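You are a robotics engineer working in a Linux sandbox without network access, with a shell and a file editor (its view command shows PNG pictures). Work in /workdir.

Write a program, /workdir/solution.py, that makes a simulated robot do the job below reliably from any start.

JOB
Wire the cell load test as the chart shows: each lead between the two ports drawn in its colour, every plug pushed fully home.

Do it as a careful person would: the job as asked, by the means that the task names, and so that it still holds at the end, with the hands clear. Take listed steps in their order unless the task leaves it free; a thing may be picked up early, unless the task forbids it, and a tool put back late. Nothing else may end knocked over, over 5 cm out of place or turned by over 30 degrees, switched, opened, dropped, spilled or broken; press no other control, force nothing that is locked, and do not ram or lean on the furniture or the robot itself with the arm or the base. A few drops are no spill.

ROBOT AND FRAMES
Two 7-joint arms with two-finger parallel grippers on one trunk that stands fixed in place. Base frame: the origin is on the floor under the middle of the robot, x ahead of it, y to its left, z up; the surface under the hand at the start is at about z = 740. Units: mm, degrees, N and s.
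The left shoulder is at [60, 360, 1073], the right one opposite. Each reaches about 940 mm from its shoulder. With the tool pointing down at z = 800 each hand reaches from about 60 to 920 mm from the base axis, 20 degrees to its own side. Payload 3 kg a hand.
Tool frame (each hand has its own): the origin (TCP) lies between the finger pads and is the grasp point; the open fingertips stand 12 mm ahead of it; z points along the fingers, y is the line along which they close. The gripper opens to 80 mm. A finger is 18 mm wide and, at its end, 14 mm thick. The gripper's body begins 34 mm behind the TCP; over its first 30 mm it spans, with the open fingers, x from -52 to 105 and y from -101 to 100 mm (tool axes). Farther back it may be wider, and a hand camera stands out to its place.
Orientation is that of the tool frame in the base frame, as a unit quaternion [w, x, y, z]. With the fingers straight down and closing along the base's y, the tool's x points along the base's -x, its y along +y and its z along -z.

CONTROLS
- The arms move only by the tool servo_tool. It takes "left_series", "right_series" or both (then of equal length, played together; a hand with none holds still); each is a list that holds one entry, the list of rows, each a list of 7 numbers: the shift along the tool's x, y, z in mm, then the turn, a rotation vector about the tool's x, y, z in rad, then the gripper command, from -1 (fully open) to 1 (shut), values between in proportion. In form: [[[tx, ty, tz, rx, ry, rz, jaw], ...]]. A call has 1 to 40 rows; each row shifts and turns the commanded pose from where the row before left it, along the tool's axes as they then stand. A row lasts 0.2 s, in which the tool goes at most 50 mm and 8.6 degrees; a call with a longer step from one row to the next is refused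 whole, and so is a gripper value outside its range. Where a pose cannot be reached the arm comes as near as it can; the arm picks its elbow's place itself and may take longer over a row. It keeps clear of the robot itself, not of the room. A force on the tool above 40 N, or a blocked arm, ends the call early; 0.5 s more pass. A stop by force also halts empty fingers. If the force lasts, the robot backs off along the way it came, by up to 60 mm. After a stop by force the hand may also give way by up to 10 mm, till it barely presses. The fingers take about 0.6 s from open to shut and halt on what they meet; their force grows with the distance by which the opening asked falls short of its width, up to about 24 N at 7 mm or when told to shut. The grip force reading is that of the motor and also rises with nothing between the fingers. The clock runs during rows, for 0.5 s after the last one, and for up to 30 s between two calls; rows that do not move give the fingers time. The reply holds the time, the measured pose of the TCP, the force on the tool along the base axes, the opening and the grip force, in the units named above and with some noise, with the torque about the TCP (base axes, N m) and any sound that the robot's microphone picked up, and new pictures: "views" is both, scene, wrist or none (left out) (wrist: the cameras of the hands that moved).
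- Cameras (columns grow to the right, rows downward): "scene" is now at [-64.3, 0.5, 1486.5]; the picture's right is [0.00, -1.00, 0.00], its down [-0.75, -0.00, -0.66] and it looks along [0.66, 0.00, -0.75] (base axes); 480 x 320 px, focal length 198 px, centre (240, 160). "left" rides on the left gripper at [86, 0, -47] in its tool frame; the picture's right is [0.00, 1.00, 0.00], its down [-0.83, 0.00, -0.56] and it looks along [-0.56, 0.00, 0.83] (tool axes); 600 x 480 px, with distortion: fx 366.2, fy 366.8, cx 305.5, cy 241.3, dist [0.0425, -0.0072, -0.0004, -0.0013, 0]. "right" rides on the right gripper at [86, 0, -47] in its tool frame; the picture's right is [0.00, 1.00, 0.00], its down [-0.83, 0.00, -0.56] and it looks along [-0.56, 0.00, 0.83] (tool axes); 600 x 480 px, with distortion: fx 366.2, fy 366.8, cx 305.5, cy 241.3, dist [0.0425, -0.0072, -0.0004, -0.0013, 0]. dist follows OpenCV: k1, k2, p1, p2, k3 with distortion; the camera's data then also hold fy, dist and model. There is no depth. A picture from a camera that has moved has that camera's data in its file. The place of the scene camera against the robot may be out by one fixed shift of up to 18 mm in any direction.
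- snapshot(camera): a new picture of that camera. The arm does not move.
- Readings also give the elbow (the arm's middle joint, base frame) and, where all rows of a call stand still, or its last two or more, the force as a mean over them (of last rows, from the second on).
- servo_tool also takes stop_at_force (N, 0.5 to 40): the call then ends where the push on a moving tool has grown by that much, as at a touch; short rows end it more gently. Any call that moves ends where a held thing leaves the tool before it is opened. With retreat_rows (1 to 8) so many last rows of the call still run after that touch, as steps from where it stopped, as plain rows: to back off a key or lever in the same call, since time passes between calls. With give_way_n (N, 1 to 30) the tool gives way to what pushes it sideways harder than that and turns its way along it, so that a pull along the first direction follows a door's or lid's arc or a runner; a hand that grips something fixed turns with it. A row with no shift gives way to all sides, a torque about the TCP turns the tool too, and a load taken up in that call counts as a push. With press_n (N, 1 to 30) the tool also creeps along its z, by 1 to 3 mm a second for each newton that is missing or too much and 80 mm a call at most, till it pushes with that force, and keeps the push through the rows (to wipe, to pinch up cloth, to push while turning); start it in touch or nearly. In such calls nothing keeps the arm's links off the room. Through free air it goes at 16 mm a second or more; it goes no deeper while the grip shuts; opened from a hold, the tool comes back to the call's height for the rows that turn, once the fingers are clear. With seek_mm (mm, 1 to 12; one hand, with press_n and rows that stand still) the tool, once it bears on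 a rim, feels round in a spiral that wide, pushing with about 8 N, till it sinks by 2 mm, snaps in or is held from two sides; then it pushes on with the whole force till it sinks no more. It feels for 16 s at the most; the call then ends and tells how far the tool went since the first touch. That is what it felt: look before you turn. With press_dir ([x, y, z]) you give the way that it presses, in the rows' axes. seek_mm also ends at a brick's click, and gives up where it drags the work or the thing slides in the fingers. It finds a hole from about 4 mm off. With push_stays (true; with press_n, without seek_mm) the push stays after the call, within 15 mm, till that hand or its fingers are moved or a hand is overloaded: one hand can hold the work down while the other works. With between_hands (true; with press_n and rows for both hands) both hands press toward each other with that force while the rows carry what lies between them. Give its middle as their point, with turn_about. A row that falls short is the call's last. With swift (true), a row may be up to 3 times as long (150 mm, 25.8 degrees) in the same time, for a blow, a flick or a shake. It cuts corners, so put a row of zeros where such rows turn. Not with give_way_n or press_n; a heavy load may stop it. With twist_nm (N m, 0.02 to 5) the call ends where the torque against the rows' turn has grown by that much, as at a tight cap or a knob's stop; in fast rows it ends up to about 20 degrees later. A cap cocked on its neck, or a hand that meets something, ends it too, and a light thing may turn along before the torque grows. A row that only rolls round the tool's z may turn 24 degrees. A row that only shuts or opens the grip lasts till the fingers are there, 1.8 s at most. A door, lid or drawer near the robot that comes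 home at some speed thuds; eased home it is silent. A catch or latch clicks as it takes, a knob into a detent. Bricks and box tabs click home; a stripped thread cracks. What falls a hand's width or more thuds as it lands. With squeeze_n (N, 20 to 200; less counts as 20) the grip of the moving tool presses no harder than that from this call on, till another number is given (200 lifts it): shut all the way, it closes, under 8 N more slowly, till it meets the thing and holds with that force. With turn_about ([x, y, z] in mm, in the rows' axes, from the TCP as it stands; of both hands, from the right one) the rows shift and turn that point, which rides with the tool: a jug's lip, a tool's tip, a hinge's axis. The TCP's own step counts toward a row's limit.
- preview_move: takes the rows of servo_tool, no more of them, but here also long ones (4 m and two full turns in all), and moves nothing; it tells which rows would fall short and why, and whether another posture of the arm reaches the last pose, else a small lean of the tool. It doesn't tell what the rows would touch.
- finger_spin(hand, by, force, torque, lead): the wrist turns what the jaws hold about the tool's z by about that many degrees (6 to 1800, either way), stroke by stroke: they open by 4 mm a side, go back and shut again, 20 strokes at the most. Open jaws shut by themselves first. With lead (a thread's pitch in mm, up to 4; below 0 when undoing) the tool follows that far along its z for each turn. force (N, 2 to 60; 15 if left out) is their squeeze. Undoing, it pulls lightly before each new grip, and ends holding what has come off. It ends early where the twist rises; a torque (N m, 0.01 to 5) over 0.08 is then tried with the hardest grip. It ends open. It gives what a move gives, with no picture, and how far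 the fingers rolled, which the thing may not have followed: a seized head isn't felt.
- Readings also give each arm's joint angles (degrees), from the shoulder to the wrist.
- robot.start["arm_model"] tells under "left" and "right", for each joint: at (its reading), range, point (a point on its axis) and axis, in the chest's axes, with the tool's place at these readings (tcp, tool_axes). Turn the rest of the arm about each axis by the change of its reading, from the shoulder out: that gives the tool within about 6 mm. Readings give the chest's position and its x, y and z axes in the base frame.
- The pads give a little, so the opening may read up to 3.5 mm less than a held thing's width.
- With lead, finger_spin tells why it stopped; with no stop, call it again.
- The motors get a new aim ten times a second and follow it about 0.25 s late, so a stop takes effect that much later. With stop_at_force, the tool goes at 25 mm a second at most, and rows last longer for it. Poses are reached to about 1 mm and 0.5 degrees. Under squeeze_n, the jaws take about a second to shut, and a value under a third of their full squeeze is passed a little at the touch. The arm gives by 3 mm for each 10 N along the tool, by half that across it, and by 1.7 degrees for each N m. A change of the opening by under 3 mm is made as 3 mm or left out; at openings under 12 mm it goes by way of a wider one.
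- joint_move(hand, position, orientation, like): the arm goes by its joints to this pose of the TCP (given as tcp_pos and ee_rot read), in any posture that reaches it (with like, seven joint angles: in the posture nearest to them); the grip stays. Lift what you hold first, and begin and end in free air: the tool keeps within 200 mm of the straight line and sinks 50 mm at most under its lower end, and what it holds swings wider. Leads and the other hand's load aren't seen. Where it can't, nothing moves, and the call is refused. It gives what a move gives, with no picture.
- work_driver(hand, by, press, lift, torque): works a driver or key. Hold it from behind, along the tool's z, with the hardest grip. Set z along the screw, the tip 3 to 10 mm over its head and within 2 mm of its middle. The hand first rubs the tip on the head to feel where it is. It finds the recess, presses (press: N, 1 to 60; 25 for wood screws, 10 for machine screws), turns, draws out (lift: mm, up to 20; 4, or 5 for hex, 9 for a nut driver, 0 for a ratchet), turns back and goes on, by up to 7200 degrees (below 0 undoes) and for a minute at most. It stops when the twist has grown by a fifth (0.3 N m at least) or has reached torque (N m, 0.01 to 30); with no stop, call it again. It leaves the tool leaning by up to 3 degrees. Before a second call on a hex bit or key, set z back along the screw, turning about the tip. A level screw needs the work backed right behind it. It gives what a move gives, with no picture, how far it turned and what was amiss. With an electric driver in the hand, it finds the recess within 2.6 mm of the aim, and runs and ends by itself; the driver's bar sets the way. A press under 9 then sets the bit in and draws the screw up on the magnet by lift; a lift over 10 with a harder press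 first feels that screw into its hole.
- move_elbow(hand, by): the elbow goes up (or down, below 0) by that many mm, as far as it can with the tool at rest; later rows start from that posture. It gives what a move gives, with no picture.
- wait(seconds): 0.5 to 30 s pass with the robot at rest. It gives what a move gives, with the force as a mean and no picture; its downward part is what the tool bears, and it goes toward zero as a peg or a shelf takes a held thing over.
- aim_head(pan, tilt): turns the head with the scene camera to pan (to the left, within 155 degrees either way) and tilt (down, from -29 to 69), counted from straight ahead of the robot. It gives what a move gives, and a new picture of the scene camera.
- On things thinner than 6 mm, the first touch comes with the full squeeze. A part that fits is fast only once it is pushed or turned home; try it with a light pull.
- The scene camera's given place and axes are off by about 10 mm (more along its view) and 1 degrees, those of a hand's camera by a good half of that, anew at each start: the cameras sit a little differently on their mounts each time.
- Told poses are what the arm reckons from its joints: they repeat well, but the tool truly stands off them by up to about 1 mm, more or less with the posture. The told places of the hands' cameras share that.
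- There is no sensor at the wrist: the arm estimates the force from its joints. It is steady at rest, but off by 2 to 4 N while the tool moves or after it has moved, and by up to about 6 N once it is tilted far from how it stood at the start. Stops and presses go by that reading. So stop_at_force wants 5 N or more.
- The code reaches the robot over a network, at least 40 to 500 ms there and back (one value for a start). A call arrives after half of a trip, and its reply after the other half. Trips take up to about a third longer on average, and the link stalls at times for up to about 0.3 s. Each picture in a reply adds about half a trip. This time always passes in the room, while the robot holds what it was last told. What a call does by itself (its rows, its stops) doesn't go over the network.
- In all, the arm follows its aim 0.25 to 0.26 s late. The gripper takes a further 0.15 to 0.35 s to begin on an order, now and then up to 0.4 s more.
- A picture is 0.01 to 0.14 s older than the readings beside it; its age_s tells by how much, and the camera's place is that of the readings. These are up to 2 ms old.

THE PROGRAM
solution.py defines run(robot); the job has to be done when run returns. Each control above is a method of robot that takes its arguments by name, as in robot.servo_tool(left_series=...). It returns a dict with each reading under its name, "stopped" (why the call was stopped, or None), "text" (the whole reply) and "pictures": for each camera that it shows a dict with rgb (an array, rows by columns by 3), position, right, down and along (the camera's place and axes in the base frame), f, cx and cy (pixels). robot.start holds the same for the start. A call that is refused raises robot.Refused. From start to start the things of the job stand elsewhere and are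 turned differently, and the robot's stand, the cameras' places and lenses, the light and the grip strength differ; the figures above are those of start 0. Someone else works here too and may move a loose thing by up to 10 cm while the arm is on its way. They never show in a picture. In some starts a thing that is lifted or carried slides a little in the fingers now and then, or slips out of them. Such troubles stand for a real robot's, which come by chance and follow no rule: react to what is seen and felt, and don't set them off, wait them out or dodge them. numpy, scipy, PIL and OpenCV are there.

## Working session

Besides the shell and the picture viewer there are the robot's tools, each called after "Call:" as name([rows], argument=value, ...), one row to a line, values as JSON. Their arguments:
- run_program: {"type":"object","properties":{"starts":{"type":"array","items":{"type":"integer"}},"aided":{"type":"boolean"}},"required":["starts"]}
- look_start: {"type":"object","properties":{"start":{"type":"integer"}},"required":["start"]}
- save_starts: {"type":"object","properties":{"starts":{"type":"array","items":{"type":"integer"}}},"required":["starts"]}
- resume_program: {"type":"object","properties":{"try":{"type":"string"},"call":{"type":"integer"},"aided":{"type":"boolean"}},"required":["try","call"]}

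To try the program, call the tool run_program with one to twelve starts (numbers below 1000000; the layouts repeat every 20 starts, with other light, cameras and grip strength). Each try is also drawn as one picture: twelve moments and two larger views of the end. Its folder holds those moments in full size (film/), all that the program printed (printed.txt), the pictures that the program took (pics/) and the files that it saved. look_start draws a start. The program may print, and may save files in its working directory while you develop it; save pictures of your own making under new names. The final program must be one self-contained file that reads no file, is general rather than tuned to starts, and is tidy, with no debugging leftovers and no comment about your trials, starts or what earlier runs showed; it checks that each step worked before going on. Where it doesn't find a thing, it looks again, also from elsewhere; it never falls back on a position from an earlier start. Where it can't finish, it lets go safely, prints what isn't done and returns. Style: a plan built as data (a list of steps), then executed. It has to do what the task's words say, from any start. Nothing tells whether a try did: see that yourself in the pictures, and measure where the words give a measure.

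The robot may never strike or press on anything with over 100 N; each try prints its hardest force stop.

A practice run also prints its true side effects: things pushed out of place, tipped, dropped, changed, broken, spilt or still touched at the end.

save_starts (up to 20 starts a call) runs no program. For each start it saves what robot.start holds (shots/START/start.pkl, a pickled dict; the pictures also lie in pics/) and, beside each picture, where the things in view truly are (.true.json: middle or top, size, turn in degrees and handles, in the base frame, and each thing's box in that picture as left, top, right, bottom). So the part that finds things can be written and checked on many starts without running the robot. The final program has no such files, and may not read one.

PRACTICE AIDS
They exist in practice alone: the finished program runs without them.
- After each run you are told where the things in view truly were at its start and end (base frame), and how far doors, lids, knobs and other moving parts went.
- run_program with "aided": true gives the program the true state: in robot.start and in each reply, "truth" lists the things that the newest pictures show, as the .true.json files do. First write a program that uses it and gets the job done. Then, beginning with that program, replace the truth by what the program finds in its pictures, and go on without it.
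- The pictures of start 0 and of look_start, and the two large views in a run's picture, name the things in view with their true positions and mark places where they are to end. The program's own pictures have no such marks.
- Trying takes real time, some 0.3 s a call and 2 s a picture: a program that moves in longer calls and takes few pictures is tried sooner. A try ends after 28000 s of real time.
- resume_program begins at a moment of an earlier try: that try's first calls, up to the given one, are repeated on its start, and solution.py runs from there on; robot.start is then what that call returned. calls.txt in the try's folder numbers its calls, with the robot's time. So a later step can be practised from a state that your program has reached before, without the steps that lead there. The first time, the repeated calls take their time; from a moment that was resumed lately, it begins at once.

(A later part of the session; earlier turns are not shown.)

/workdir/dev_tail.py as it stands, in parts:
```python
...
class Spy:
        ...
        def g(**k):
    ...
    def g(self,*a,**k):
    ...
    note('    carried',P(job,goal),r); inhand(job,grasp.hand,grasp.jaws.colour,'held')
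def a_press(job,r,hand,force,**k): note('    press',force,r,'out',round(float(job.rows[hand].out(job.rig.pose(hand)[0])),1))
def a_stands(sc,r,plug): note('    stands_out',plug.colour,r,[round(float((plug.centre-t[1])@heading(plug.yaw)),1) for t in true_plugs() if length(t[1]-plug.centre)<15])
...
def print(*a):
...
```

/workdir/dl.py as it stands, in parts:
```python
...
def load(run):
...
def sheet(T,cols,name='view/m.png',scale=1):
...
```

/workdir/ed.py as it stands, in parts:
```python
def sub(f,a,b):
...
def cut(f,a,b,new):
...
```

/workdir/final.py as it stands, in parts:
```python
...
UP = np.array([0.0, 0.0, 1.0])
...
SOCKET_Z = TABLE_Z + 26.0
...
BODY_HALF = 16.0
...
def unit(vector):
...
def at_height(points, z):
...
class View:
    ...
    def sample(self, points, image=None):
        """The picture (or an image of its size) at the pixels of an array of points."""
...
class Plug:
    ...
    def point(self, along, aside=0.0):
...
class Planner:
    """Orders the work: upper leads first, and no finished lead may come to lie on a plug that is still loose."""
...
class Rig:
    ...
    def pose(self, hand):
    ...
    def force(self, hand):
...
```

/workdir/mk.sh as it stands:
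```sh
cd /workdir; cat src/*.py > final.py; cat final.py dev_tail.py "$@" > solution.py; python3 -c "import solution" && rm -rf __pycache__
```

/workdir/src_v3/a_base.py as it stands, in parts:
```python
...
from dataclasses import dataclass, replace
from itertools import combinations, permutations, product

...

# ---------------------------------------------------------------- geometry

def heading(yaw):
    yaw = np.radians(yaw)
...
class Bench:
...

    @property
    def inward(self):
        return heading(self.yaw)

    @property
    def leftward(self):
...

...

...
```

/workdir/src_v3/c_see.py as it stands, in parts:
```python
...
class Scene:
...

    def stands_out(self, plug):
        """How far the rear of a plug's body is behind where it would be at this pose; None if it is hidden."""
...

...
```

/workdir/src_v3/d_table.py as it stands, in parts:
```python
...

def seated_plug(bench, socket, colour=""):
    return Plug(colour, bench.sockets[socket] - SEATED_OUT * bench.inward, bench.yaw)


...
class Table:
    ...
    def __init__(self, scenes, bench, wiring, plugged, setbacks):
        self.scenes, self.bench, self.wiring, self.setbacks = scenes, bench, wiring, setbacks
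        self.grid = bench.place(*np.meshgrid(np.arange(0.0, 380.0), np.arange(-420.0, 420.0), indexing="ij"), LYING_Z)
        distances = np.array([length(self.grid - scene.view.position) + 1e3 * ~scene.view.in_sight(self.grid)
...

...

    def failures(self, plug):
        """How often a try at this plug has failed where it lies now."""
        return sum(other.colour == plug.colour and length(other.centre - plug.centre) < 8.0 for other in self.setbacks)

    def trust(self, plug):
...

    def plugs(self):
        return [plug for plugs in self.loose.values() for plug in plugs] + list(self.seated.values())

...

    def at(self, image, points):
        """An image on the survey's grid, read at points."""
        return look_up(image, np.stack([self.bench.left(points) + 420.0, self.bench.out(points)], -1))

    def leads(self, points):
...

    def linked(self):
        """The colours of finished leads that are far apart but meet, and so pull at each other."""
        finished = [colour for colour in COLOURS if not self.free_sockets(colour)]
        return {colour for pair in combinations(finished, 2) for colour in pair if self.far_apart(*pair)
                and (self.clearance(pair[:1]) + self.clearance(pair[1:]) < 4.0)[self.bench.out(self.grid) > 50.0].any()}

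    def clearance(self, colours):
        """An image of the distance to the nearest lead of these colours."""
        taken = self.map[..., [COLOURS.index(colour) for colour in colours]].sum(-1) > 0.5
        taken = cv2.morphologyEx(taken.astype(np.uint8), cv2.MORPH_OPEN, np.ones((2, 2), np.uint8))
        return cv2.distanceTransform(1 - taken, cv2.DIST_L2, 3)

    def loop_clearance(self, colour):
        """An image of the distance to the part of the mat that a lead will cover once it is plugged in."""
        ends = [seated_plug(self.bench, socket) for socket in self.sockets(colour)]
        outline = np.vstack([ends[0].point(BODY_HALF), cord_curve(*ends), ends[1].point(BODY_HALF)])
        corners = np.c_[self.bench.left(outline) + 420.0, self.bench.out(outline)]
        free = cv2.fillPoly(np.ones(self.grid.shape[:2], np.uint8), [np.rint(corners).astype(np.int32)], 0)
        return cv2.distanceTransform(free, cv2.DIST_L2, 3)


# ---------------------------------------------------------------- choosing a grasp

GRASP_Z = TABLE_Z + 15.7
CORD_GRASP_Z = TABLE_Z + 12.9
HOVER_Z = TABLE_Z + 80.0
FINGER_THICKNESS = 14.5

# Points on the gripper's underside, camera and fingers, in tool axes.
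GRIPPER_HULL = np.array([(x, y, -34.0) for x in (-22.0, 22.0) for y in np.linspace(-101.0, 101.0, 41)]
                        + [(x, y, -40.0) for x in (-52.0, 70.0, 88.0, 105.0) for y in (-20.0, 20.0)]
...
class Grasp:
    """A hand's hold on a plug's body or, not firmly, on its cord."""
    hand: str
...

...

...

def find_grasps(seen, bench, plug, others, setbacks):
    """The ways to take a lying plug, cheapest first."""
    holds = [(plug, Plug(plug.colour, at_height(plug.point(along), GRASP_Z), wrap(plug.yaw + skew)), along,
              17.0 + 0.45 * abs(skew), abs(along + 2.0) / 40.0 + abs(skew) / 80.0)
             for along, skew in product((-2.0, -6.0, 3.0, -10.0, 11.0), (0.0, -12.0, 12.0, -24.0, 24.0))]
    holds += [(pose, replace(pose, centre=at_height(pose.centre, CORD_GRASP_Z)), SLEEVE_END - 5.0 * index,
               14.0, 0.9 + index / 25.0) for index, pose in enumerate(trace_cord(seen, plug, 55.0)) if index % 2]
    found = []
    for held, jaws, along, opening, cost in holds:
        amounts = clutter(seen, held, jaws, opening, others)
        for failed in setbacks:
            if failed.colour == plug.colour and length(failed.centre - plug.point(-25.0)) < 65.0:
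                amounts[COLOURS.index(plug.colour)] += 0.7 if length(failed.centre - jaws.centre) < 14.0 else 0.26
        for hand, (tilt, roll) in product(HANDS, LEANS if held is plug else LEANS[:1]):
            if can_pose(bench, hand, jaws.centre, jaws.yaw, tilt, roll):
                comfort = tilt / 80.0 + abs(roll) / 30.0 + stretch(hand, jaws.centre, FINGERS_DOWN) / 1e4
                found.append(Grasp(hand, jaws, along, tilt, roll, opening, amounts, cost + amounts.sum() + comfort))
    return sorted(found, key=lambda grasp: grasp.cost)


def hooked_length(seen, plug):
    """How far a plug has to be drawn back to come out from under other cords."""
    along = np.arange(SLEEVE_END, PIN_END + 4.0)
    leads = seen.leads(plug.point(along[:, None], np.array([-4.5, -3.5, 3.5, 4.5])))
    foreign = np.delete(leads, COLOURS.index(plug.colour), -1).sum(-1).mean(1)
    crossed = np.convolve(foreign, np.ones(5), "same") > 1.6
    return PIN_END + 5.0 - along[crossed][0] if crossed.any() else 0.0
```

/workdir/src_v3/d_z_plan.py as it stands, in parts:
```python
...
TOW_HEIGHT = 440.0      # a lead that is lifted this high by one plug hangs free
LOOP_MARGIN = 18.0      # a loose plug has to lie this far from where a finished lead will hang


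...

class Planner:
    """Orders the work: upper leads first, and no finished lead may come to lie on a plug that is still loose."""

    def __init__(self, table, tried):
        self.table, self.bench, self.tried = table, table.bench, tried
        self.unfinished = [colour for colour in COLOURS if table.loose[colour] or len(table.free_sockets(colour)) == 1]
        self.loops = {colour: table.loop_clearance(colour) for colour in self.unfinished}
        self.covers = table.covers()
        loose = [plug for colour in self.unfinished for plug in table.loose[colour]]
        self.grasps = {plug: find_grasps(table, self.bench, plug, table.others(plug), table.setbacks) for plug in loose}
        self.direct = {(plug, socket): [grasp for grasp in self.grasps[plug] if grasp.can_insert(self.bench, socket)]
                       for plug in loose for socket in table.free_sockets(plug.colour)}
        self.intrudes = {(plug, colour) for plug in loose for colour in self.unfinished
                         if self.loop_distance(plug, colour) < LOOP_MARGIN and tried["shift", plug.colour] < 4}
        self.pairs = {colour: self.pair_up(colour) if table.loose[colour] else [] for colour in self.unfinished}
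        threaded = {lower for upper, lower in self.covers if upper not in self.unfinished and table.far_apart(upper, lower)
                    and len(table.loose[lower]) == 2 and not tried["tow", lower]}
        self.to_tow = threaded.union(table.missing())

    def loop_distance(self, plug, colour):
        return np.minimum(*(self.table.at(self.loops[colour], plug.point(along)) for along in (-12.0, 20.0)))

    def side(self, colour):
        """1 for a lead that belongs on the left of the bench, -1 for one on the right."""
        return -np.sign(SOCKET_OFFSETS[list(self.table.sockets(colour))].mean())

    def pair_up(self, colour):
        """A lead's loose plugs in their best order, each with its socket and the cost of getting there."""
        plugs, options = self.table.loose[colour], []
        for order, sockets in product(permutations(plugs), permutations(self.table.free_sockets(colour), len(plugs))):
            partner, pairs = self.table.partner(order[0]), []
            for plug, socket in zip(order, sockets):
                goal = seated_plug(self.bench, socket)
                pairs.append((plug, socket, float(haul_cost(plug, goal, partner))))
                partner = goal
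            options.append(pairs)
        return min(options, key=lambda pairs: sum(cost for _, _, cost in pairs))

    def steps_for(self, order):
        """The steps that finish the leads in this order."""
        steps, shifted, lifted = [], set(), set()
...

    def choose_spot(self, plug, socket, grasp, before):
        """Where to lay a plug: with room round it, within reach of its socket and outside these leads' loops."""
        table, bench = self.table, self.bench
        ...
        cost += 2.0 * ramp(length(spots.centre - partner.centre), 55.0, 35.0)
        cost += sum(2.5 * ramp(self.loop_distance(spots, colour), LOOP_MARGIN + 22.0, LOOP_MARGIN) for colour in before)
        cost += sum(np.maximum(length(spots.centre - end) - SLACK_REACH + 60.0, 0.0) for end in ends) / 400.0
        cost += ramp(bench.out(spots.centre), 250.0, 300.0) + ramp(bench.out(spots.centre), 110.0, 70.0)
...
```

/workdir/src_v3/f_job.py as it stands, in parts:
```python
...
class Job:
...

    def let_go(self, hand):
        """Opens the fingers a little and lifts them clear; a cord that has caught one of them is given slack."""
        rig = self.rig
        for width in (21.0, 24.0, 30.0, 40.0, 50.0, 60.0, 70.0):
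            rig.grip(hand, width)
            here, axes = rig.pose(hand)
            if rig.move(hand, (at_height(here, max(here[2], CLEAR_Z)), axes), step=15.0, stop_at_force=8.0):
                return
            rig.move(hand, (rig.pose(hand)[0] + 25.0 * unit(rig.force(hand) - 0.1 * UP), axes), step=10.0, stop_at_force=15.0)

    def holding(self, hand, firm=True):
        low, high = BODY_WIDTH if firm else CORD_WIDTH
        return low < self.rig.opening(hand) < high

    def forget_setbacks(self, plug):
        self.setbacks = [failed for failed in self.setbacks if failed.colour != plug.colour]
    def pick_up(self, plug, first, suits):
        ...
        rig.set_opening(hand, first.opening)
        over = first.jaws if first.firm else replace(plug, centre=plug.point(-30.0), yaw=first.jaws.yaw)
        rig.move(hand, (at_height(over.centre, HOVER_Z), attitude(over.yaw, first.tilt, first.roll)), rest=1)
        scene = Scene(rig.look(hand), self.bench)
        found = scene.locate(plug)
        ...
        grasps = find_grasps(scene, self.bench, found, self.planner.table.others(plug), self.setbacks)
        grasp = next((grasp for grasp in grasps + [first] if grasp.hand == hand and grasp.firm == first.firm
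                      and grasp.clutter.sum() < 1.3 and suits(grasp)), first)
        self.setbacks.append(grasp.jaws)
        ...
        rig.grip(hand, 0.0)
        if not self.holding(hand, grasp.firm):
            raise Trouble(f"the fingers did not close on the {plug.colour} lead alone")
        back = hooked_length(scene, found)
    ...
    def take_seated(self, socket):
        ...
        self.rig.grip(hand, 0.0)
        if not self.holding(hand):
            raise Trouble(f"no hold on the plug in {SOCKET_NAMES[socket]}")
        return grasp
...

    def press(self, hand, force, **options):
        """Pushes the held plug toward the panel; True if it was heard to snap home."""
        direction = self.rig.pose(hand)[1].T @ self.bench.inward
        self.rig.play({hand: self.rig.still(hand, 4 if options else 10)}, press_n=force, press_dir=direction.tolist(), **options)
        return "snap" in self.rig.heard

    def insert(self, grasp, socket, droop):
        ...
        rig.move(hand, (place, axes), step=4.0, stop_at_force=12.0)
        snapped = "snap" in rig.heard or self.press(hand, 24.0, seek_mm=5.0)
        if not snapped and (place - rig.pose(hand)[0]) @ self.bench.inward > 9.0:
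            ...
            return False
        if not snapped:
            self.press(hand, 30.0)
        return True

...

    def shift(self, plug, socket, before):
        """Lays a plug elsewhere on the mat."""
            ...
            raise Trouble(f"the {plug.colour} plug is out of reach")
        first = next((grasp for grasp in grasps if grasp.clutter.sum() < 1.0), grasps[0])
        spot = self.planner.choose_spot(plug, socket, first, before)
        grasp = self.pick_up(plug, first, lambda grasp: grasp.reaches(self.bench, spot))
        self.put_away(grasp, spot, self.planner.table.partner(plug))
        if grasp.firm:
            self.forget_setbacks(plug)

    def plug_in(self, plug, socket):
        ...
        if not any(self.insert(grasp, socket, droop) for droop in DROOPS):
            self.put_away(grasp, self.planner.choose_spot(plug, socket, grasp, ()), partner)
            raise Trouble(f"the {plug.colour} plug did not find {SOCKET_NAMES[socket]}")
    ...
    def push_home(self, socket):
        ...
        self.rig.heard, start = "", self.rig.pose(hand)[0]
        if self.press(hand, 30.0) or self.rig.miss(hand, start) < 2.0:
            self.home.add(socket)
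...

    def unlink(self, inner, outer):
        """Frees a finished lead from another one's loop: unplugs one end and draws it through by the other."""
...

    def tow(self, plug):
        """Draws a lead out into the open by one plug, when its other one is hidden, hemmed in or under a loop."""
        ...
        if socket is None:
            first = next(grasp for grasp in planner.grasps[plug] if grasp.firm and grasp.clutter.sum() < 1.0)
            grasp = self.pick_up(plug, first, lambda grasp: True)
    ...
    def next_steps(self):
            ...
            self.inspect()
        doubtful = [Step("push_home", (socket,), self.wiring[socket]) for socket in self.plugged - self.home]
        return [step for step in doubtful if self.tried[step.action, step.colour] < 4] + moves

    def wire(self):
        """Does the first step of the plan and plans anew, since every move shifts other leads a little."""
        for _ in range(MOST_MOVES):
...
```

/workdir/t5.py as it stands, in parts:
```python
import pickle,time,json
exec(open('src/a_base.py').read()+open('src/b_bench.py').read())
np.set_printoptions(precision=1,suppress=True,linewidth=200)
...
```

View /workdir/view/m1.png

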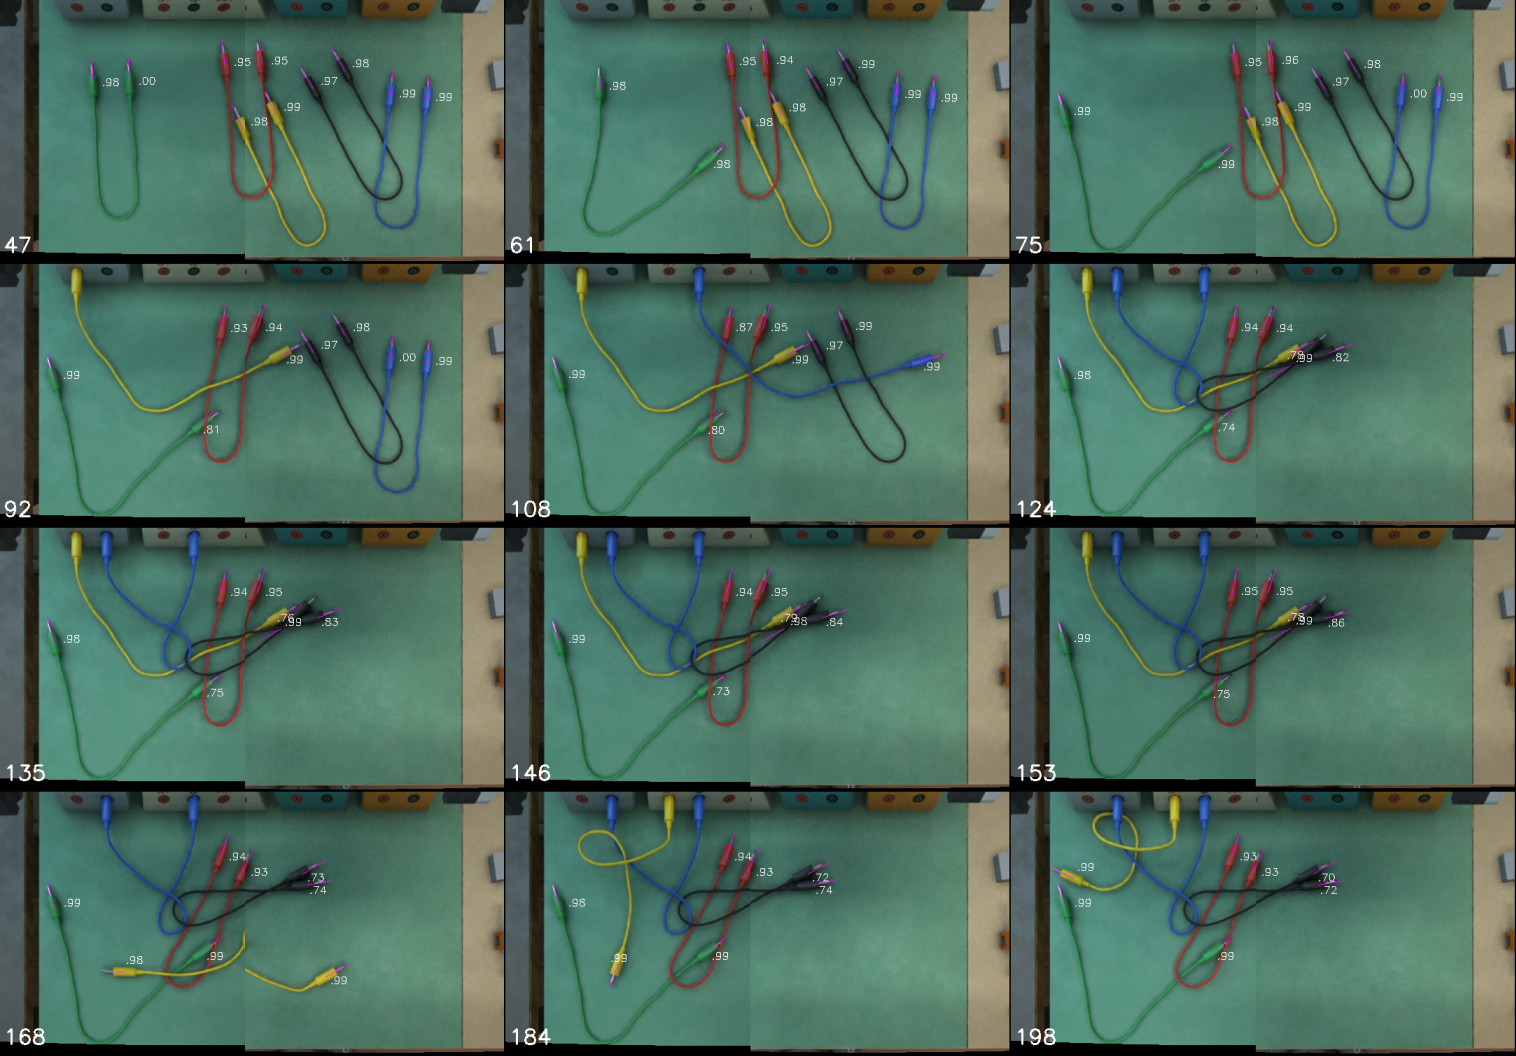

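View /workdir/view/m.png

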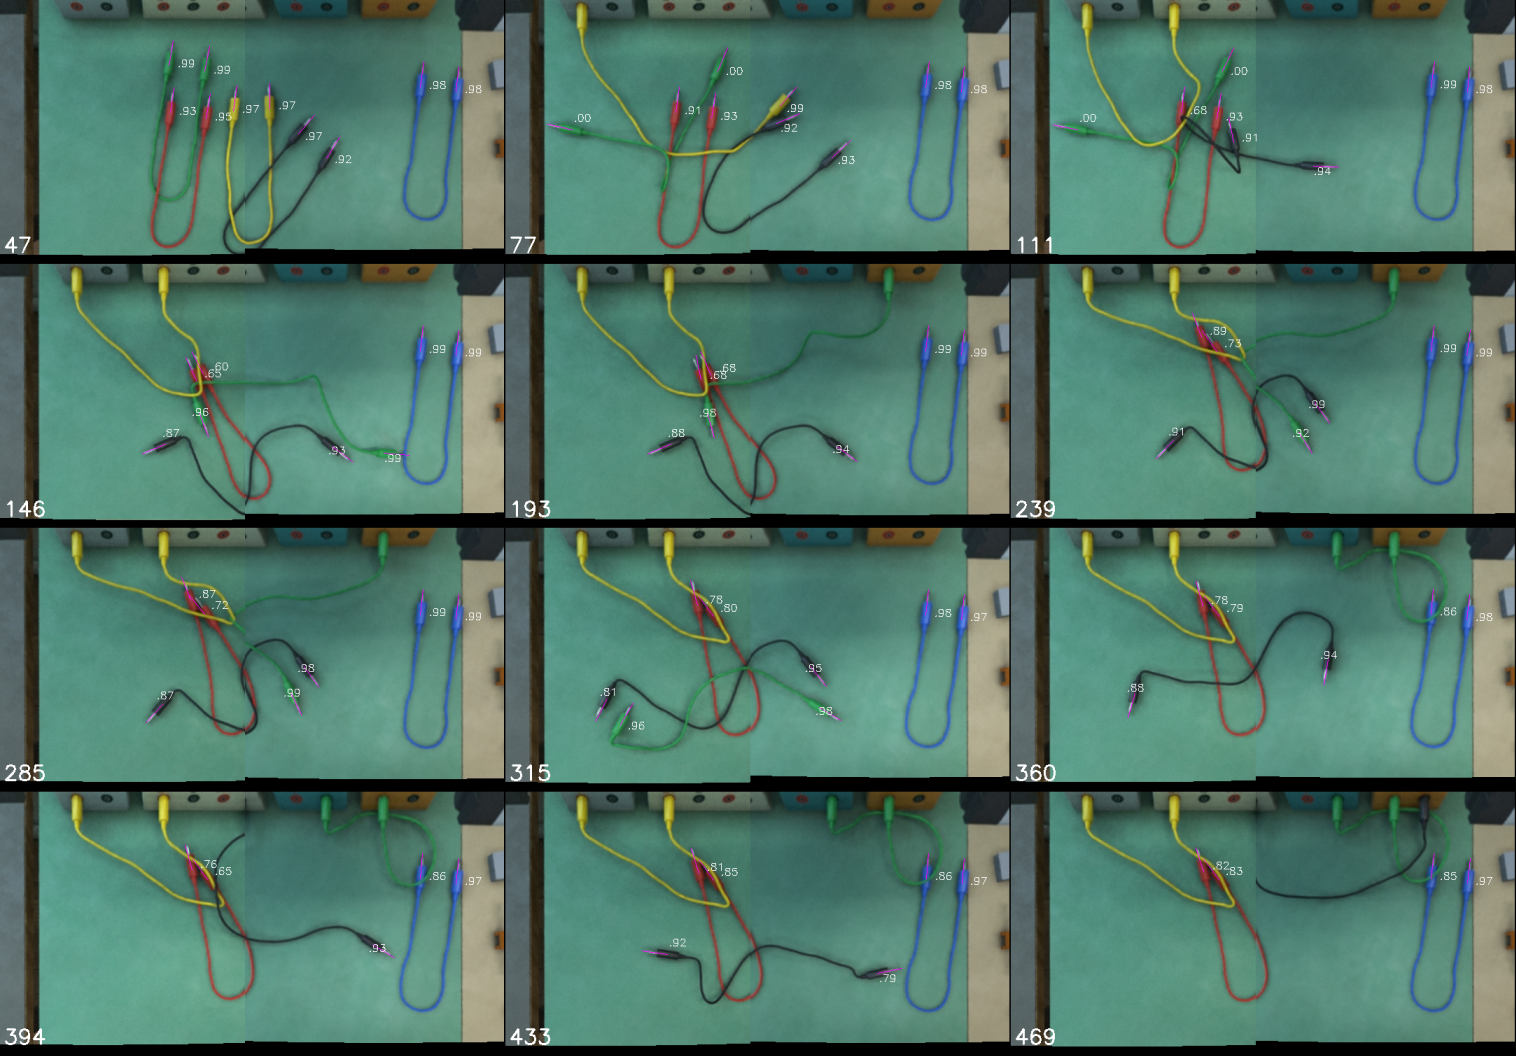

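```bash
cd /workdir && cat ed.py && cat > e30.py <<'E'
from ed import *
J='src/f_job.py'; T='src/d_table.py'; P='src/d_z_plan.py'
cut(J,'    def let_go(self, hand):','    def holding(','''    def let_go(self, hand):
        """Opens the fingers a little and lifts them clear; a cord that has caught one of them is given slack."""
        rig, width = self.rig, 21.0
        for attempt in range(8):
            rig.grip(hand, width)
            here, axes = rig.pose(hand)
            if rig.move(hand, (at_height(here, max(here[2], CLEAR_Z)), axes), step=15.0, stop_at_force=11.0):
                return
            here = rig.pose(hand)[0]
            if attempt and here[2] > SOCKET_Z + 35.0:
                width += 9.0
                slack = here + 20.0 * unit(rig.force(hand) - 0.5 * UP)
                rig.move(hand, (slack, axes), step=10.0, stop_at_force=11.0)

''')
sub(J,'''        self.rig.play({hand: self.rig.still(hand, 4 if options else 10)}, press_n=force, press_dir=direction.tolist(), **options)
''','''        self.rig.play({hand: self.rig.still(hand, rows)}, press_n=force, press_dir=direction.tolist(), **options)
''')
sub(J,'def press(self, hand, force, **options):','def press(self, hand, force, rows, **options):')
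sub(J,'self.press(hand, 24.0, seek_mm=5.0)','self.press(hand, 24.0, 4, seek_mm=5.0)')
sub(J,'''        if not snapped:
            self.press(hand, 30.0)
        return True''','''        self.press(hand, *((22.0, 4) if snapped else (30.0, 10)))
        return True''')
sub(J,'if self.press(hand, 30.0) or','if self.press(hand, 30.0, 10) or')
sub('dev_tail.py','def a_press(job,r,hand,force,**k)','def a_press(job,r,hand,force,rows,**k)')
sub(T,'''    leads = seen.leads(plug.point(along[:, None], np.array([-4.5, -3.5, 3.5, 4.5])))
''','''    aside = np.where(along > BODY_HALF, 1.0, 0.3)[:, None] * [-4.5, -3.5, 3.5, 4.5]
    leads = seen.leads(plug.point(along[:, None], aside))
''')
E
python3 e30.py && cp -r src src_v4 && grep -n "firm\|CORD_GRASP\|CORD_WIDTH" src/*.py | cut -c1-60 | wc -l
```

```text
def sub(f,a,b):
    f='/workdir/'+f; s=open(f).read(); assert s.count(a)==1,(f,s.count(a),a); open(f,'w').write(s.replace(a,b))
def cut(f,a,b,new):
    f='/workdir/'+f; s=open(f).read(); i=s.index(a); j=s.index(b,i) if b else len(s); open(f,'w').write(s[:i]+new+s[j:])
16
```

```bash
cd /workdir && cat > e31.py <<'E'
from ed import *
J='src/f_job.py'; T='src/d_table.py'; P='src/d_z_plan.py'; C='src/c_see.py'
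sub(C,'''    def stands_out(self, plug):''','''    def locate_cord(self, pose):
        """A pose on a cord, centred on it; None if the cord is not there."""
        aside = np.arange(-7.0, 7.1, 0.5)
        spots = at_height(pose.point(np.arange(-8.0, 8.1, 2.0)[:, None], aside), TABLE_Z + 3.0)
        cut = self.share(spots, pose.colour).mean(0)
        return replace(pose, centre=pose.point(0.0, cut @ aside / cut.sum())) if cut.sum() > 3.0 else None

    def stands_out(self, plug):''')
sub(T,'''    def plugs(self):''','''    def finished(self):
        return [colour for colour in COLOURS if not self.free_sockets(colour)]

    def plugs(self):''')
cut(T,'    def linked(self):','\n\n# ------','''    def linked(self):
        """The colours of finished leads that are far apart but meet, and so pull at each other."""
        marks = {colour: self.cord_marks(colour) & (self.bench.out(self.grid) > 50.0) for colour in self.finished()}
        return {colour for pair in combinations(marks, 2) for colour in pair if self.far_apart(*pair)
                and distance_to(marks[pair[0]])[marks[pair[1]]].min(initial=np.inf) < 4.0}

    def marks(self, colours):
        """An image of where the leads of these colours show."""
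        taken = self.map[..., [COLOURS.index(colour) for colour in colours]].sum(-1) > 0.5
        return cv2.morphologyEx(taken.astype(np.uint8), cv2.MORPH_OPEN, np.ones((2, 2), np.uint8)) > 0

    def cord_marks(self, colour):
        """The marks of a finished lead, without any that its cord cannot reach."""
        ends = [seated_plug(self.bench, socket).point(SLEEVE_END) for socket in self.sockets(colour)]
        return self.marks([colour]) & (sum(length(self.grid - end) for end in ends) < CORD_LENGTH + 25.0)

    def clearance(self, colours):
        """An image of the distance to the nearest lead of these colours."""
        return distance_to(self.marks(colours))

    def loop_clearance(self, colour):
        """An image of the distance to the part of the mat that a lead's loop takes in, or will once it is finished."""
        ends = [seated_plug(self.bench, socket) for socket in self.sockets(colour)]
        cord = cord_curve(*ends) if self.free_sockets(colour) else self.grid[self.cord_marks(colour)]
        outline = np.vstack([cord, *(end.point(BODY_HALF) for end in ends)])
        corners = cv2.convexHull(np.rint(self.pixels(outline)).astype(np.int32))
        return distance_to(cv2.fillConvexPoly(np.zeros(self.grid.shape[:2], np.uint8), corners, 1) > 0)
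''')
sub(T,'''    def at(self, image, points):
        """An image on the survey's grid, read at points."""
        return look_up(image, np.stack([self.bench.left(points) + 420.0, self.bench.out(points)], -1))
''','''    def pixels(self, points):
        return np.stack([self.bench.left(points) + MAP_HALF, self.bench.out(points)], -1)

    def at(self, image, points):
        """An image on the survey's grid, read at points."""
        return look_up(image, self.pixels(points))
''')
sub(T,'''        self.grid = bench.place(*np.meshgrid(np.arange(0.0, 380.0), np.arange(-420.0, 420.0), indexing="ij"), LYING_Z)''',
'''        out, left = np.meshgrid(np.arange(MAP_DEPTH), np.arange(-MAP_HALF, MAP_HALF), indexing="ij")
        self.grid = bench.place(out, left, LYING_Z)''')
sub(T,'''def seated_plug(''','''MAP_DEPTH, MAP_HALF = 380.0, 420.0


def distance_to(marks):
    return cv2.distanceTransform((~marks).astype(np.uint8), cv2.DIST_L2, 3)


def seated_plug(''')
sub(T,'''    """A hand's hold on a plug's body or, not firmly, on its cord."""''','''    """A hand's hold on a plug's body."""''')
sub(T,'''    @property
    def firm(self):
        return self.along > -BODY_HALF

''','')
cut(T,'def find_grasps(','def hooked_length','''def find_grasps(seen, bench, plug, others, setbacks):
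    """The ways to take a lying plug, cheapest first."""
    failures = [failed for failed in setbacks if failed.colour == plug.colour and length(failed.centre - plug.centre) < 40.0]
    found = []
    for along, skew in product((-2.0, -6.0, 3.0, -10.0, 11.0), (0.0, -12.0, 12.0, -24.0, 24.0)):
        jaws = Plug(plug.colour, at_height(plug.point(along), GRASP_Z), wrap(plug.yaw + skew))
        opening = 17.0 + 0.45 * abs(skew)
        amounts = clutter(seen, plug, jaws, opening, others)
        amounts[COLOURS.index(plug.colour)] += sum(0.7 if length(failed.centre - jaws.centre) < 14.0 else 0.35
                                                   for failed in failures)
        for hand, (tilt, roll) in product(HANDS, LEANS):
            if can_pose(bench, hand, jaws.centre, jaws.yaw, tilt, roll):
                cost = (amounts.sum() + abs(along + 2.0) / 40.0 + (abs(skew) + tilt) / 80.0 + abs(roll) / 30.0
                        + stretch(hand, jaws.centre, FINGERS_DOWN) / 1e4)
                found.append(Grasp(hand, jaws, along, tilt, roll, opening, amounts, cost))
    return sorted(found, key=lambda grasp: grasp.cost)


def find_draw(table, plug, loops):
    """How to slide a plug by its cord to a free place outside these loops: the hand, its hold and where it goes."""
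    bench, others, trail = table.bench, table.others(plug), table.trail(plug, 0.65 * CORD_LENGTH)
    holds = [replace(pose, centre=at_height(pose.centre, CORD_GRASP_Z)) for pose in trail]
    hindrances = [clutter(table, pose, hold, CORD_OPENING, others).sum() + 0.7 * table.failures(hold, 14.0)
                  for pose, hold in zip(trail, holds)]
    options = []
    for index, rest in enumerate(trail):
        if any(table.at(loop, rest.centre) < LOOP_MARGIN for loop in loops) or bench.out(rest.centre) < 60.0:
            continue
        distance = 5.0 * index - SLEEVE_END
        crowding = clutter(table, rest, replace(rest, centre=at_height(rest.centre, GRASP_Z)), 17.0, others).sum()
        cost = 2.0 * min(crowding, 1.5) + distance / 300.0 + 3.0 * ramp(bench.out(rest.centre), 250.0, 290.0)
        options += [(cost + hindrances[later] + (later - index) / 30.0, distance, holds[later])
                    for later in range(max(index, 1), len(trail)) if hindrances[later] < 1.0]
    for _, distance, hold in sorted(options, key=lambda option: option[0]):
        end = hold.centre + distance * heading(bearing(hold.centre - plug.centre))
        end = bench.place(bench.out(end), np.clip(bench.left(end), -MAT_LEFT, MAT_LEFT), CORD_GRASP_Z)
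        hands = sorted(HANDS, key=lambda hand: stretch(hand, hold.centre, FINGERS_DOWN))
        for yaw, hand in product((hold.yaw, wrap(hold.yaw + 180.0)), hands):
            if all(can_pose(bench, hand, place, yaw, 0.0) for place in (hold.centre, end)):
                return hand, replace(hold, yaw=yaw), end
    return None


''')
sub(T,'''FINGER_THICKNESS = 14.5
''','''FINGER_THICKNESS = 14.5
CORD_OPENING = 14.0
LOOP_MARGIN = 20.0      # a plug is drawn this far beyond a loop that lay over it
''')
sub(T,'''    def failures(self, plug):
        """How often a try at this plug has failed where it lies now."""
        return sum(other.colour == plug.colour and length(other.centre - plug.centre) < 8.0 for other in self.setbacks)
''','''    def failures(self, pose, radius=8.0):
        """How often a try at this lead has failed about here."""
        return sum(other.colour == pose.colour and length(other.centre - pose.centre) < radius for other in self.setbacks)
''')
sub(P,'''LOOP_MARGIN = 18.0      # a loose plug has to lie this far from where a finished lead will hang
''','')
cut(P,'class Planner:','    def choose_spot','''class Planner:
    """Orders the work: upper leads first, and a plug is drawn out from under a finished lead before it is lifted."""

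    def __init__(self, table, tried):
        self.table, self.bench, self.tried = table, table.bench, tried
        self.unfinished = [colour for colour in COLOURS if table.loose[colour] or len(table.free_sockets(colour)) == 1]
        self.covers = table.covers()
        self.loops = {colour: table.loop_clearance(colour) for colour in COLOURS}
        loose = [plug for colour in self.unfinished for plug in table.loose[colour]]
        self.grasps = {plug: find_grasps(table, self.bench, plug, table.others(plug), table.setbacks) for plug in loose}
        self.direct = {(plug, socket): [grasp for grasp in self.grasps[plug] if grasp.can_insert(self.bench, socket)]
                       for plug in loose for socket in table.free_sockets(plug.colour)}
        self.draws = {plug: find_draw(table, plug, [self.loops[colour] for colour in self.above(plug.colour)])
                      for plug in loose}
        self.pairs = {colour: self.pair_up(colour) if table.loose[colour] else [] for colour in self.unfinished}

    def above(self, colour):
        """The finished leads, but for those that this lead is seen to lie on."""
        return [other for other in self.table.finished()
                if (other, colour) in self.covers or (colour, other) not in self.covers]

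    def inside(self, plug, colours, margin):
        """Whether a plug lies within the loop of one of these leads."""
        return any(self.table.at(self.loops[colour], plug.point(-8.0)) < margin for colour in colours)

    def side(self, colour):
        """1 for a lead that belongs on the left of the bench, -1 for one on the right."""
        return -np.sign(SOCKET_OFFSETS[list(self.table.sockets(colour))].mean())

    def pair_up(self, colour):
        """A lead's loose plugs in their best order, each with its socket and the cost of getting there."""
        plugs, options = self.table.loose[colour], []
        for order, sockets in product(permutations(plugs), permutations(self.table.free_sockets(colour), len(plugs))):
            partner, pairs = self.table.partner(order[0]), []
            for plug, socket in zip(order, sockets):
                goal = seated_plug(self.bench, socket)
                awkward = not any(grasp.clutter.sum() < 1.0 for grasp in self.direct[plug, socket])
                pairs.append((plug, socket, float(haul_cost(plug, goal, partner)) + 0.5 * awkward / (1 + len(pairs))))
                partner = goal
            options.append(pairs)
        return min(options, key=lambda pairs: sum(cost for _, _, cost in pairs))

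    def steps_for(self, colour, gone):
        """The steps that finish a lead once these others are finished."""
        staying = np.array([other not in gone for other in COLOURS])

        def free(grasps):
            return any(grasp.clutter @ staying < 1.0 for grasp in grasps)

        def clear_up(plug):
            if self.draws[plug] and self.tried["draw", colour] < 6:
                return [Step("draw", (plug,), colour, 1.0)]
            return tow

        handles = sorted((plug for plug in self.table.plugs()
                          if plug.colour == colour and (plug not in self.grasps or free(self.grasps[plug]))),
                         key=lambda plug: abs(self.bench.left(plug.centre) - self.side(colour) * MAT_LEFT))
        tow = [Step("tow", (plug,), colour, 4.5) for plug in handles[:1]]
        steps = list(tow) if colour in self.table.missing() else []
        for plug, _, _ in self.pairs[colour]:
            if self.inside(plug, self.above(colour), 4.0) and self.tried["tow", colour] < 2:
                steps += clear_up(plug)
            elif self.inside(plug, gone, 10.0):
                steps.append(Step("draw", (plug,), colour, 1.0))
        for plug, socket, cost in self.pairs[colour]:
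            if not free(self.grasps[plug]):
                steps += clear_up(plug) or [Step("shift", (plug, socket), colour, 7.0)]
            elif not free(self.direct[plug, socket]):
                steps.append(Step("shift", (plug, socket), colour, 1.0))
            steps.append(Step("plug_in", (plug, socket), colour, cost))
        return steps

    def plan(self):
        """The cheapest list of steps that finishes all leads in sight; awkward steps are better left for later."""
        for colour in sorted(self.table.linked(), key=lambda colour: (self.tried["unlink", colour], self.side(colour))):
            if self.tried["unlink", colour] < 2:
                return [Step("unlink", (self.table.sockets(colour)[int(self.side(colour) > 0)],), colour)]
        steps_for = cache(self.steps_for)

        def steps_in(order):
            return [step for index, colour in enumerate(order) for step in steps_for(colour, frozenset(order[:index]))]

        def cost(order):
            dragged = sum((later, earlier) in self.covers for earlier, later in combinations(order, 2))
            waiting = sum(index for index, colour in enumerate(order) if len(self.table.free_sockets(colour)) == 1)
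            return 6.0 * dragged + 2.0 * waiting + sum(step.cost * (1.0 + 0.3 / (1 + index))
                                                       for index, step in enumerate(steps_in(order)))

        return steps_in(min(permutations(self.unfinished), key=cost))

''')
sub(P,'''    def choose_spot(self, plug, socket, grasp, before):
        """Where to lay a plug: with room round it, within reach of its socket and outside these leads' loops."""''','''    def choose_spot(self, plug, socket, grasp):
        """Where to lay a plug: with room round it and within reach of its socket."""''')
sub(P,'''        cost += sum(2.5 * ramp(self.loop_distance(spots, colour), LOOP_MARGIN + 22.0, LOOP_MARGIN) for colour in before)
''','')
sub('src/a_base.py','from itertools','from functools import cache\nfrom itertools')
cut(J,'    def holding(','    def forget_setbacks','''    def holding(self, hand, widths=BODY_WIDTH):
        return widths[0] < self.rig.opening(hand) < widths[1]

''')
sub(J,'''        over = first.jaws if first.firm else replace(plug, centre=plug.point(-30.0), yaw=first.jaws.yaw)
        rig.move(hand, (at_height(over.centre, HOVER_Z), attitude(over.yaw, first.tilt, first.roll)), rest=1)
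''','''        rig.move(hand, (at_height(first.jaws.centre, HOVER_Z), attitude(first.jaws.yaw, first.tilt, first.roll)), rest=1)
''')
sub(J,'''        grasp = next((grasp for grasp in grasps + [first] if grasp.hand == hand and grasp.firm == first.firm
                      and grasp.clutter.sum() < 1.3 and suits(grasp)), first)''','''        grasp = next((grasp for grasp in grasps if grasp.hand == hand and grasp.clutter.sum() < 1.3 and suits(grasp)), first)''')
sub(J,'''        if not self.holding(hand, grasp.firm):
            raise Trouble(f"the fingers did not close on the {plug.colour} lead alone")''','''        if not self.holding(hand):
            raise Trouble(f"the fingers did not close on the {plug.colour} plug alone")''')
sub(J,'if not self.holding(hand, grasp.firm):','if not self.holding(hand):')
sub(J,'''    def shift(self, plug, socket, before):''','''    def draw(self, plug):
        """Slides a plug along the mat by its cord, out from under loops and into the open."""
        rig, (hand, hold, end) = self.rig, self.planner.draws[plug]
        axes = attitude(hold.yaw)
        self.setbacks.append(hold)
        self.park(OTHER[hand])
        rig.set_opening(hand, CORD_OPENING)
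        rig.move(hand, (at_height(hold.centre, HOVER_Z), axes), rest=1)
        hold = Scene(rig.look(hand), self.bench).locate_cord(hold)
        if hold is None:
            raise Trouble(f"the {plug.colour} cord is not where it was seen")
        self.reach_down(hand, hold.centre, axes)
        rig.grip(hand, 0.0)
        if not self.holding(hand, CORD_WIDTH):
            raise Trouble(f"the fingers did not close on the {plug.colour} cord")
        path = [(place + 6.0 * UP, axes) for place in (hold.centre + 0.1 * (end - hold.centre), end)]
        if not rig.move(hand, *path, step=20.0, stop_at_force=9.0):
            raise Trouble(f"the {plug.colour} lead was held back")
        self.forget_setbacks(plug)
        self.let_go(hand)

    def shift(self, plug, socket):''')
sub(J,'choose_spot(plug, socket, first, before)','choose_spot(plug, socket, first)')
sub(J,'''        if grasp.firm:
            self.forget_setbacks(plug)''','''        self.forget_setbacks(plug)''')
sub(J,'choose_spot(plug, socket, grasp, ())','choose_spot(plug, socket, grasp)')
sub(J,'if grasp.firm and grasp.clutter.sum() < 1.0)','if grasp.clutter.sum() < 1.0)')
cut(J,'    def unlink(self, inner, outer):','    def tow(','''    def unlink(self, socket):
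        """Frees a lead that is caught up: unplugs this end, and draws the lead through by the other if that is in."""
        seated = self.planner.table.seated
        other = next((plug for end, plug in seated.items() if end != socket and plug.colour == self.wiring[socket]), None)
        if other is not None:
            grasp, home = self.pull_out(socket), seated_plug(self.bench, socket)
            self.lay_down(grasp, replace(home, centre=at_height(home.point(-60.0), LYING_Z)))
        self.tow(other or seated[socket])

''')
cut(J,'        doubtful = [','\n    def wire','''        for socket in self.plugged - self.home:
            if self.tried["push_home", self.wiring[socket]] < 2 * (1 + self.tried["unlink", self.wiring[socket]]):
                moves.insert(0, Step("push_home", (socket,), self.wiring[socket]))
            elif self.tried["unlink", self.wiring[socket]] < 3:
                moves.insert(0, Step("unlink", (socket,), self.wiring[socket]))
        return moves
''')
E
python3 e31.py && sh mk.sh && cat t13.py
```

```text
from dl import *
from vt import tables
import sys
W=('yellow','blue','yellow','blue','red','black','red','green','green','black')
def mk(e,pics,L):
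    bench=Bench(*e['bench']); sc=[]
    for q in pics:
        h=list(q['pictures'])[0]; v=View(q['pictures'][h],e['mount'][h])
        prev=[x for x in L if x.get('ctl')=='servo_tool' and x['n']<q['n']][-1]
        p=np.array(prev[h+'_tcp_pos']); w,x,y,z=prev[h+'_ee_rot']; R=Rotation.from_quat([x,y,z,w]).as_matrix(); half=prev[h+'_grip_width']/2
        for side in (-1.0, 1.0):
            v.hide(p+np.array([(x, side * (half + y), z) for z, thick in ((14.0, 17.0), (-34.0, 32.0)) for x in (-13.0, 13.0) for y in (-1.5, thick)])@R.T)
        sc.append(Scene(v,bench))
    return Table(sc,bench,W,e['plugged'],[Plug(*s) for s in e['setbacks']])
def tabs(run):
    L=load(run); last=[]
    for e in L:
        if e['tag']=='survey' and e.get('pictures'): last.append(e)
        if e['tag']=='table': yield e,(lambda e=e,last=last: mk(e,last,L)); last=[]
if __name__=='__main__':
  for run in ('015_start13','015_start4'):
    e,f=next(tabs(run)); t=f()
    for c in COLOURS:
        a,b=t.loose[c]; tr=t.trail(a,450); d=[length((p.centre-b.point(SLEEVE_END))[:2]) for p in tr]; print(c,5*int(np.argmin(d)),round(min(d),1),end='; ')
```

```bash
cd /workdir && cat > t22.py <<'E'
from t13 import *
import time
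def fmt(steps): return ' '.join(f'{x.action[:2]}-{x.colour[:3]}{x.arguments[1] if len(x.arguments)>1 else ""}' for x in steps)
if __name__=='__main__':
  for a in sys.argv[1:]:
    run,_,sel=a.partition(':')
    for i,(e,f) in enumerate(tabs(run)):
        if (not sel and i==0) or str(e['n']) in sel.split(','):
            t0=time.time(); t=f(); t1=time.time(); p=Planner(t,Counter()); s=p.plan()
            print(run[-2:],e['n'],f'{t1-t0:.1f} {time.time()-t1:.1f}',[a[:3]+'>'+b[:3] for a,b in p.covers],fmt(s))
E
python3 t22.py 019_start{25,26,27,28,29,31,32,35,37,38} 019_start38:190,226,307,372 019_start26:148,258,355 016_start5:$(python3 -c "
import pickle;print([e['n'] for e in pickle.load(open('runs/016_start5/log.pkl','rb')) if e['tag']=='table'][-1])") 017_start11:68
```

```text
25 47 1.3 1.4 ['blu>bla', 'red>yel'] pl-red4 pl-red6 pl-blu3 pl-blu1 pl-bla9 pl-bla5 dr-gre pl-gre8 pl-gre7 dr-yel dr-yel pl-yel0 pl-yel2
26 47 1.3 1.4 ['yel>red', 'red>yel'] pl-gre8 pl-gre7 pl-yel0 pl-yel2 pl-red6 pl-red4 pl-blu3 pl-blu1 dr-bla pl-bla5 pl-bla9
27 47 1.4 1.4 [] pl-gre8 pl-gre7 pl-yel0 pl-yel2 pl-bla9 pl-bla5 pl-red6 pl-red4 pl-blu3 pl-blu1
28 49 1.5 1.3 [] pl-gre8 sh-gre7 pl-gre7 pl-yel0 pl-yel2 pl-bla5 pl-bla9 dr-red pl-red6 pl-red4 sh-blu3 pl-blu3 sh-blu1 pl-blu1
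29 47 1.4 1.5 ['red>gre'] pl-bla5 pl-bla9 pl-red6 pl-red4 pl-gre8 pl-gre7 dr-yel dr-yel pl-yel0 pl-yel2 pl-blu3 pl-blu1
31 47 1.7 1.5 ['yel>bla', 'bla>yel', 'red>gre'] pl-yel0 pl-yel2 pl-red6 pl-red4 pl-bla5 pl-bla9 dr-gre pl-gre8 pl-gre7 pl-blu3 pl-blu1
32 47 1.4 1.4 ['gre>red'] pl-bla5 pl-bla9 pl-gre8 pl-gre7 pl-yel0 pl-yel2 dr-red pl-red6 pl-red4 dr-blu pl-blu3 pl-blu1
35 47 1.4 1.4 ['red>yel'] pl-bla9 pl-bla5 pl-red6 pl-red4 pl-gre8 pl-gre7 dr-yel dr-yel pl-yel0 pl-yel2 pl-blu1 pl-blu3
37 47 1.3 1.3 ['gre>red'] pl-yel0 pl-yel2 pl-bla9 pl-bla5 pl-gre8 pl-gre7 dr-red pl-red6 pl-red4 pl-blu3 sh-blu1 pl-blu1
38 47 1.4 1.4 ['yel>red', 'red>yel'] pl-bla5 pl-bla9 pl-gre8 pl-gre7 pl-yel0 pl-yel2 dr-red pl-red6 pl-red4 pl-blu3 pl-blu1
38 190 1.1 0.8 ['yel>blu', 'red>blu', 'yel>red', 'red>yel'] pl-bla5 pl-bla9 pl-red4 pl-red6 pl-gre8 pl-gre7
38 226 1.0 0.6 ['yel>blu', 'red>blu', 'yel>red', 'red>yel'] pl-red4 pl-red6 pl-gre8 pl-gre7
38 307 1.0 0.6 ['yel>blu', 'red>blu', 'yel>red', 'red>yel'] pl-gre8 pl-gre7 to-red pl-red4 pl-red6
38 372 1.3 0.6 [] pl-gre7 pl-gre8 pl-blu3 pl-blu1
26 148 0.9 0.8 ['yel>red', 'red>yel'] dr-red pl-red6 dr-red pl-red4 pl-blu3 pl-blu1 pl-bla5 pl-bla9
26 258 1.2 0.5 ['bla>gre', 'blu>yel', 'red>yel'] pl-red4 pl-red6
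26 355 1.0 0.3 ['bla>gre', 'blu>yel', 'yel>blu'] sh-red6 pl-red6
t5 176 1.4 0.2 ['red>bla', 'yel>red', 'red>yel', 'blu>red', 'blu>yel'] un-bla
11 68 1.4 0.8 ['gre>bla'] un-bla
```

```bash
cd /workdir && cat > t23.py <<'E'
from t13 import *
T=[]
for a in sys.argv[1:]:
    run,n,o,l=a.split(':'); o=float(o); l=float(l)
    for i,(e,f) in enumerate(tabs(run)):
        if e['n']==int(n):
            t=f(); O,A=np.meshgrid(o+np.arange(-60,60,.33),l-np.arange(-60,60,.33),indexing='ij'); g=t.bench.place(O,A,744)
            v=min((s.view for s in t.scenes),key=lambda v:length(v.position-g[180,180])); T.append(v.sample(g))
sheet(T,4)
E
python3 t23.py 019_start25:47:240:-200 019_start25:108:150:-120 019_start26:47:230:30 019_start31:47:290:10 019_start31:47:230:100 019_start38:47:260:55 019_start25:47:220:-20 019_start38:190:190:150
```

```text
(732, 1464, 3)
```

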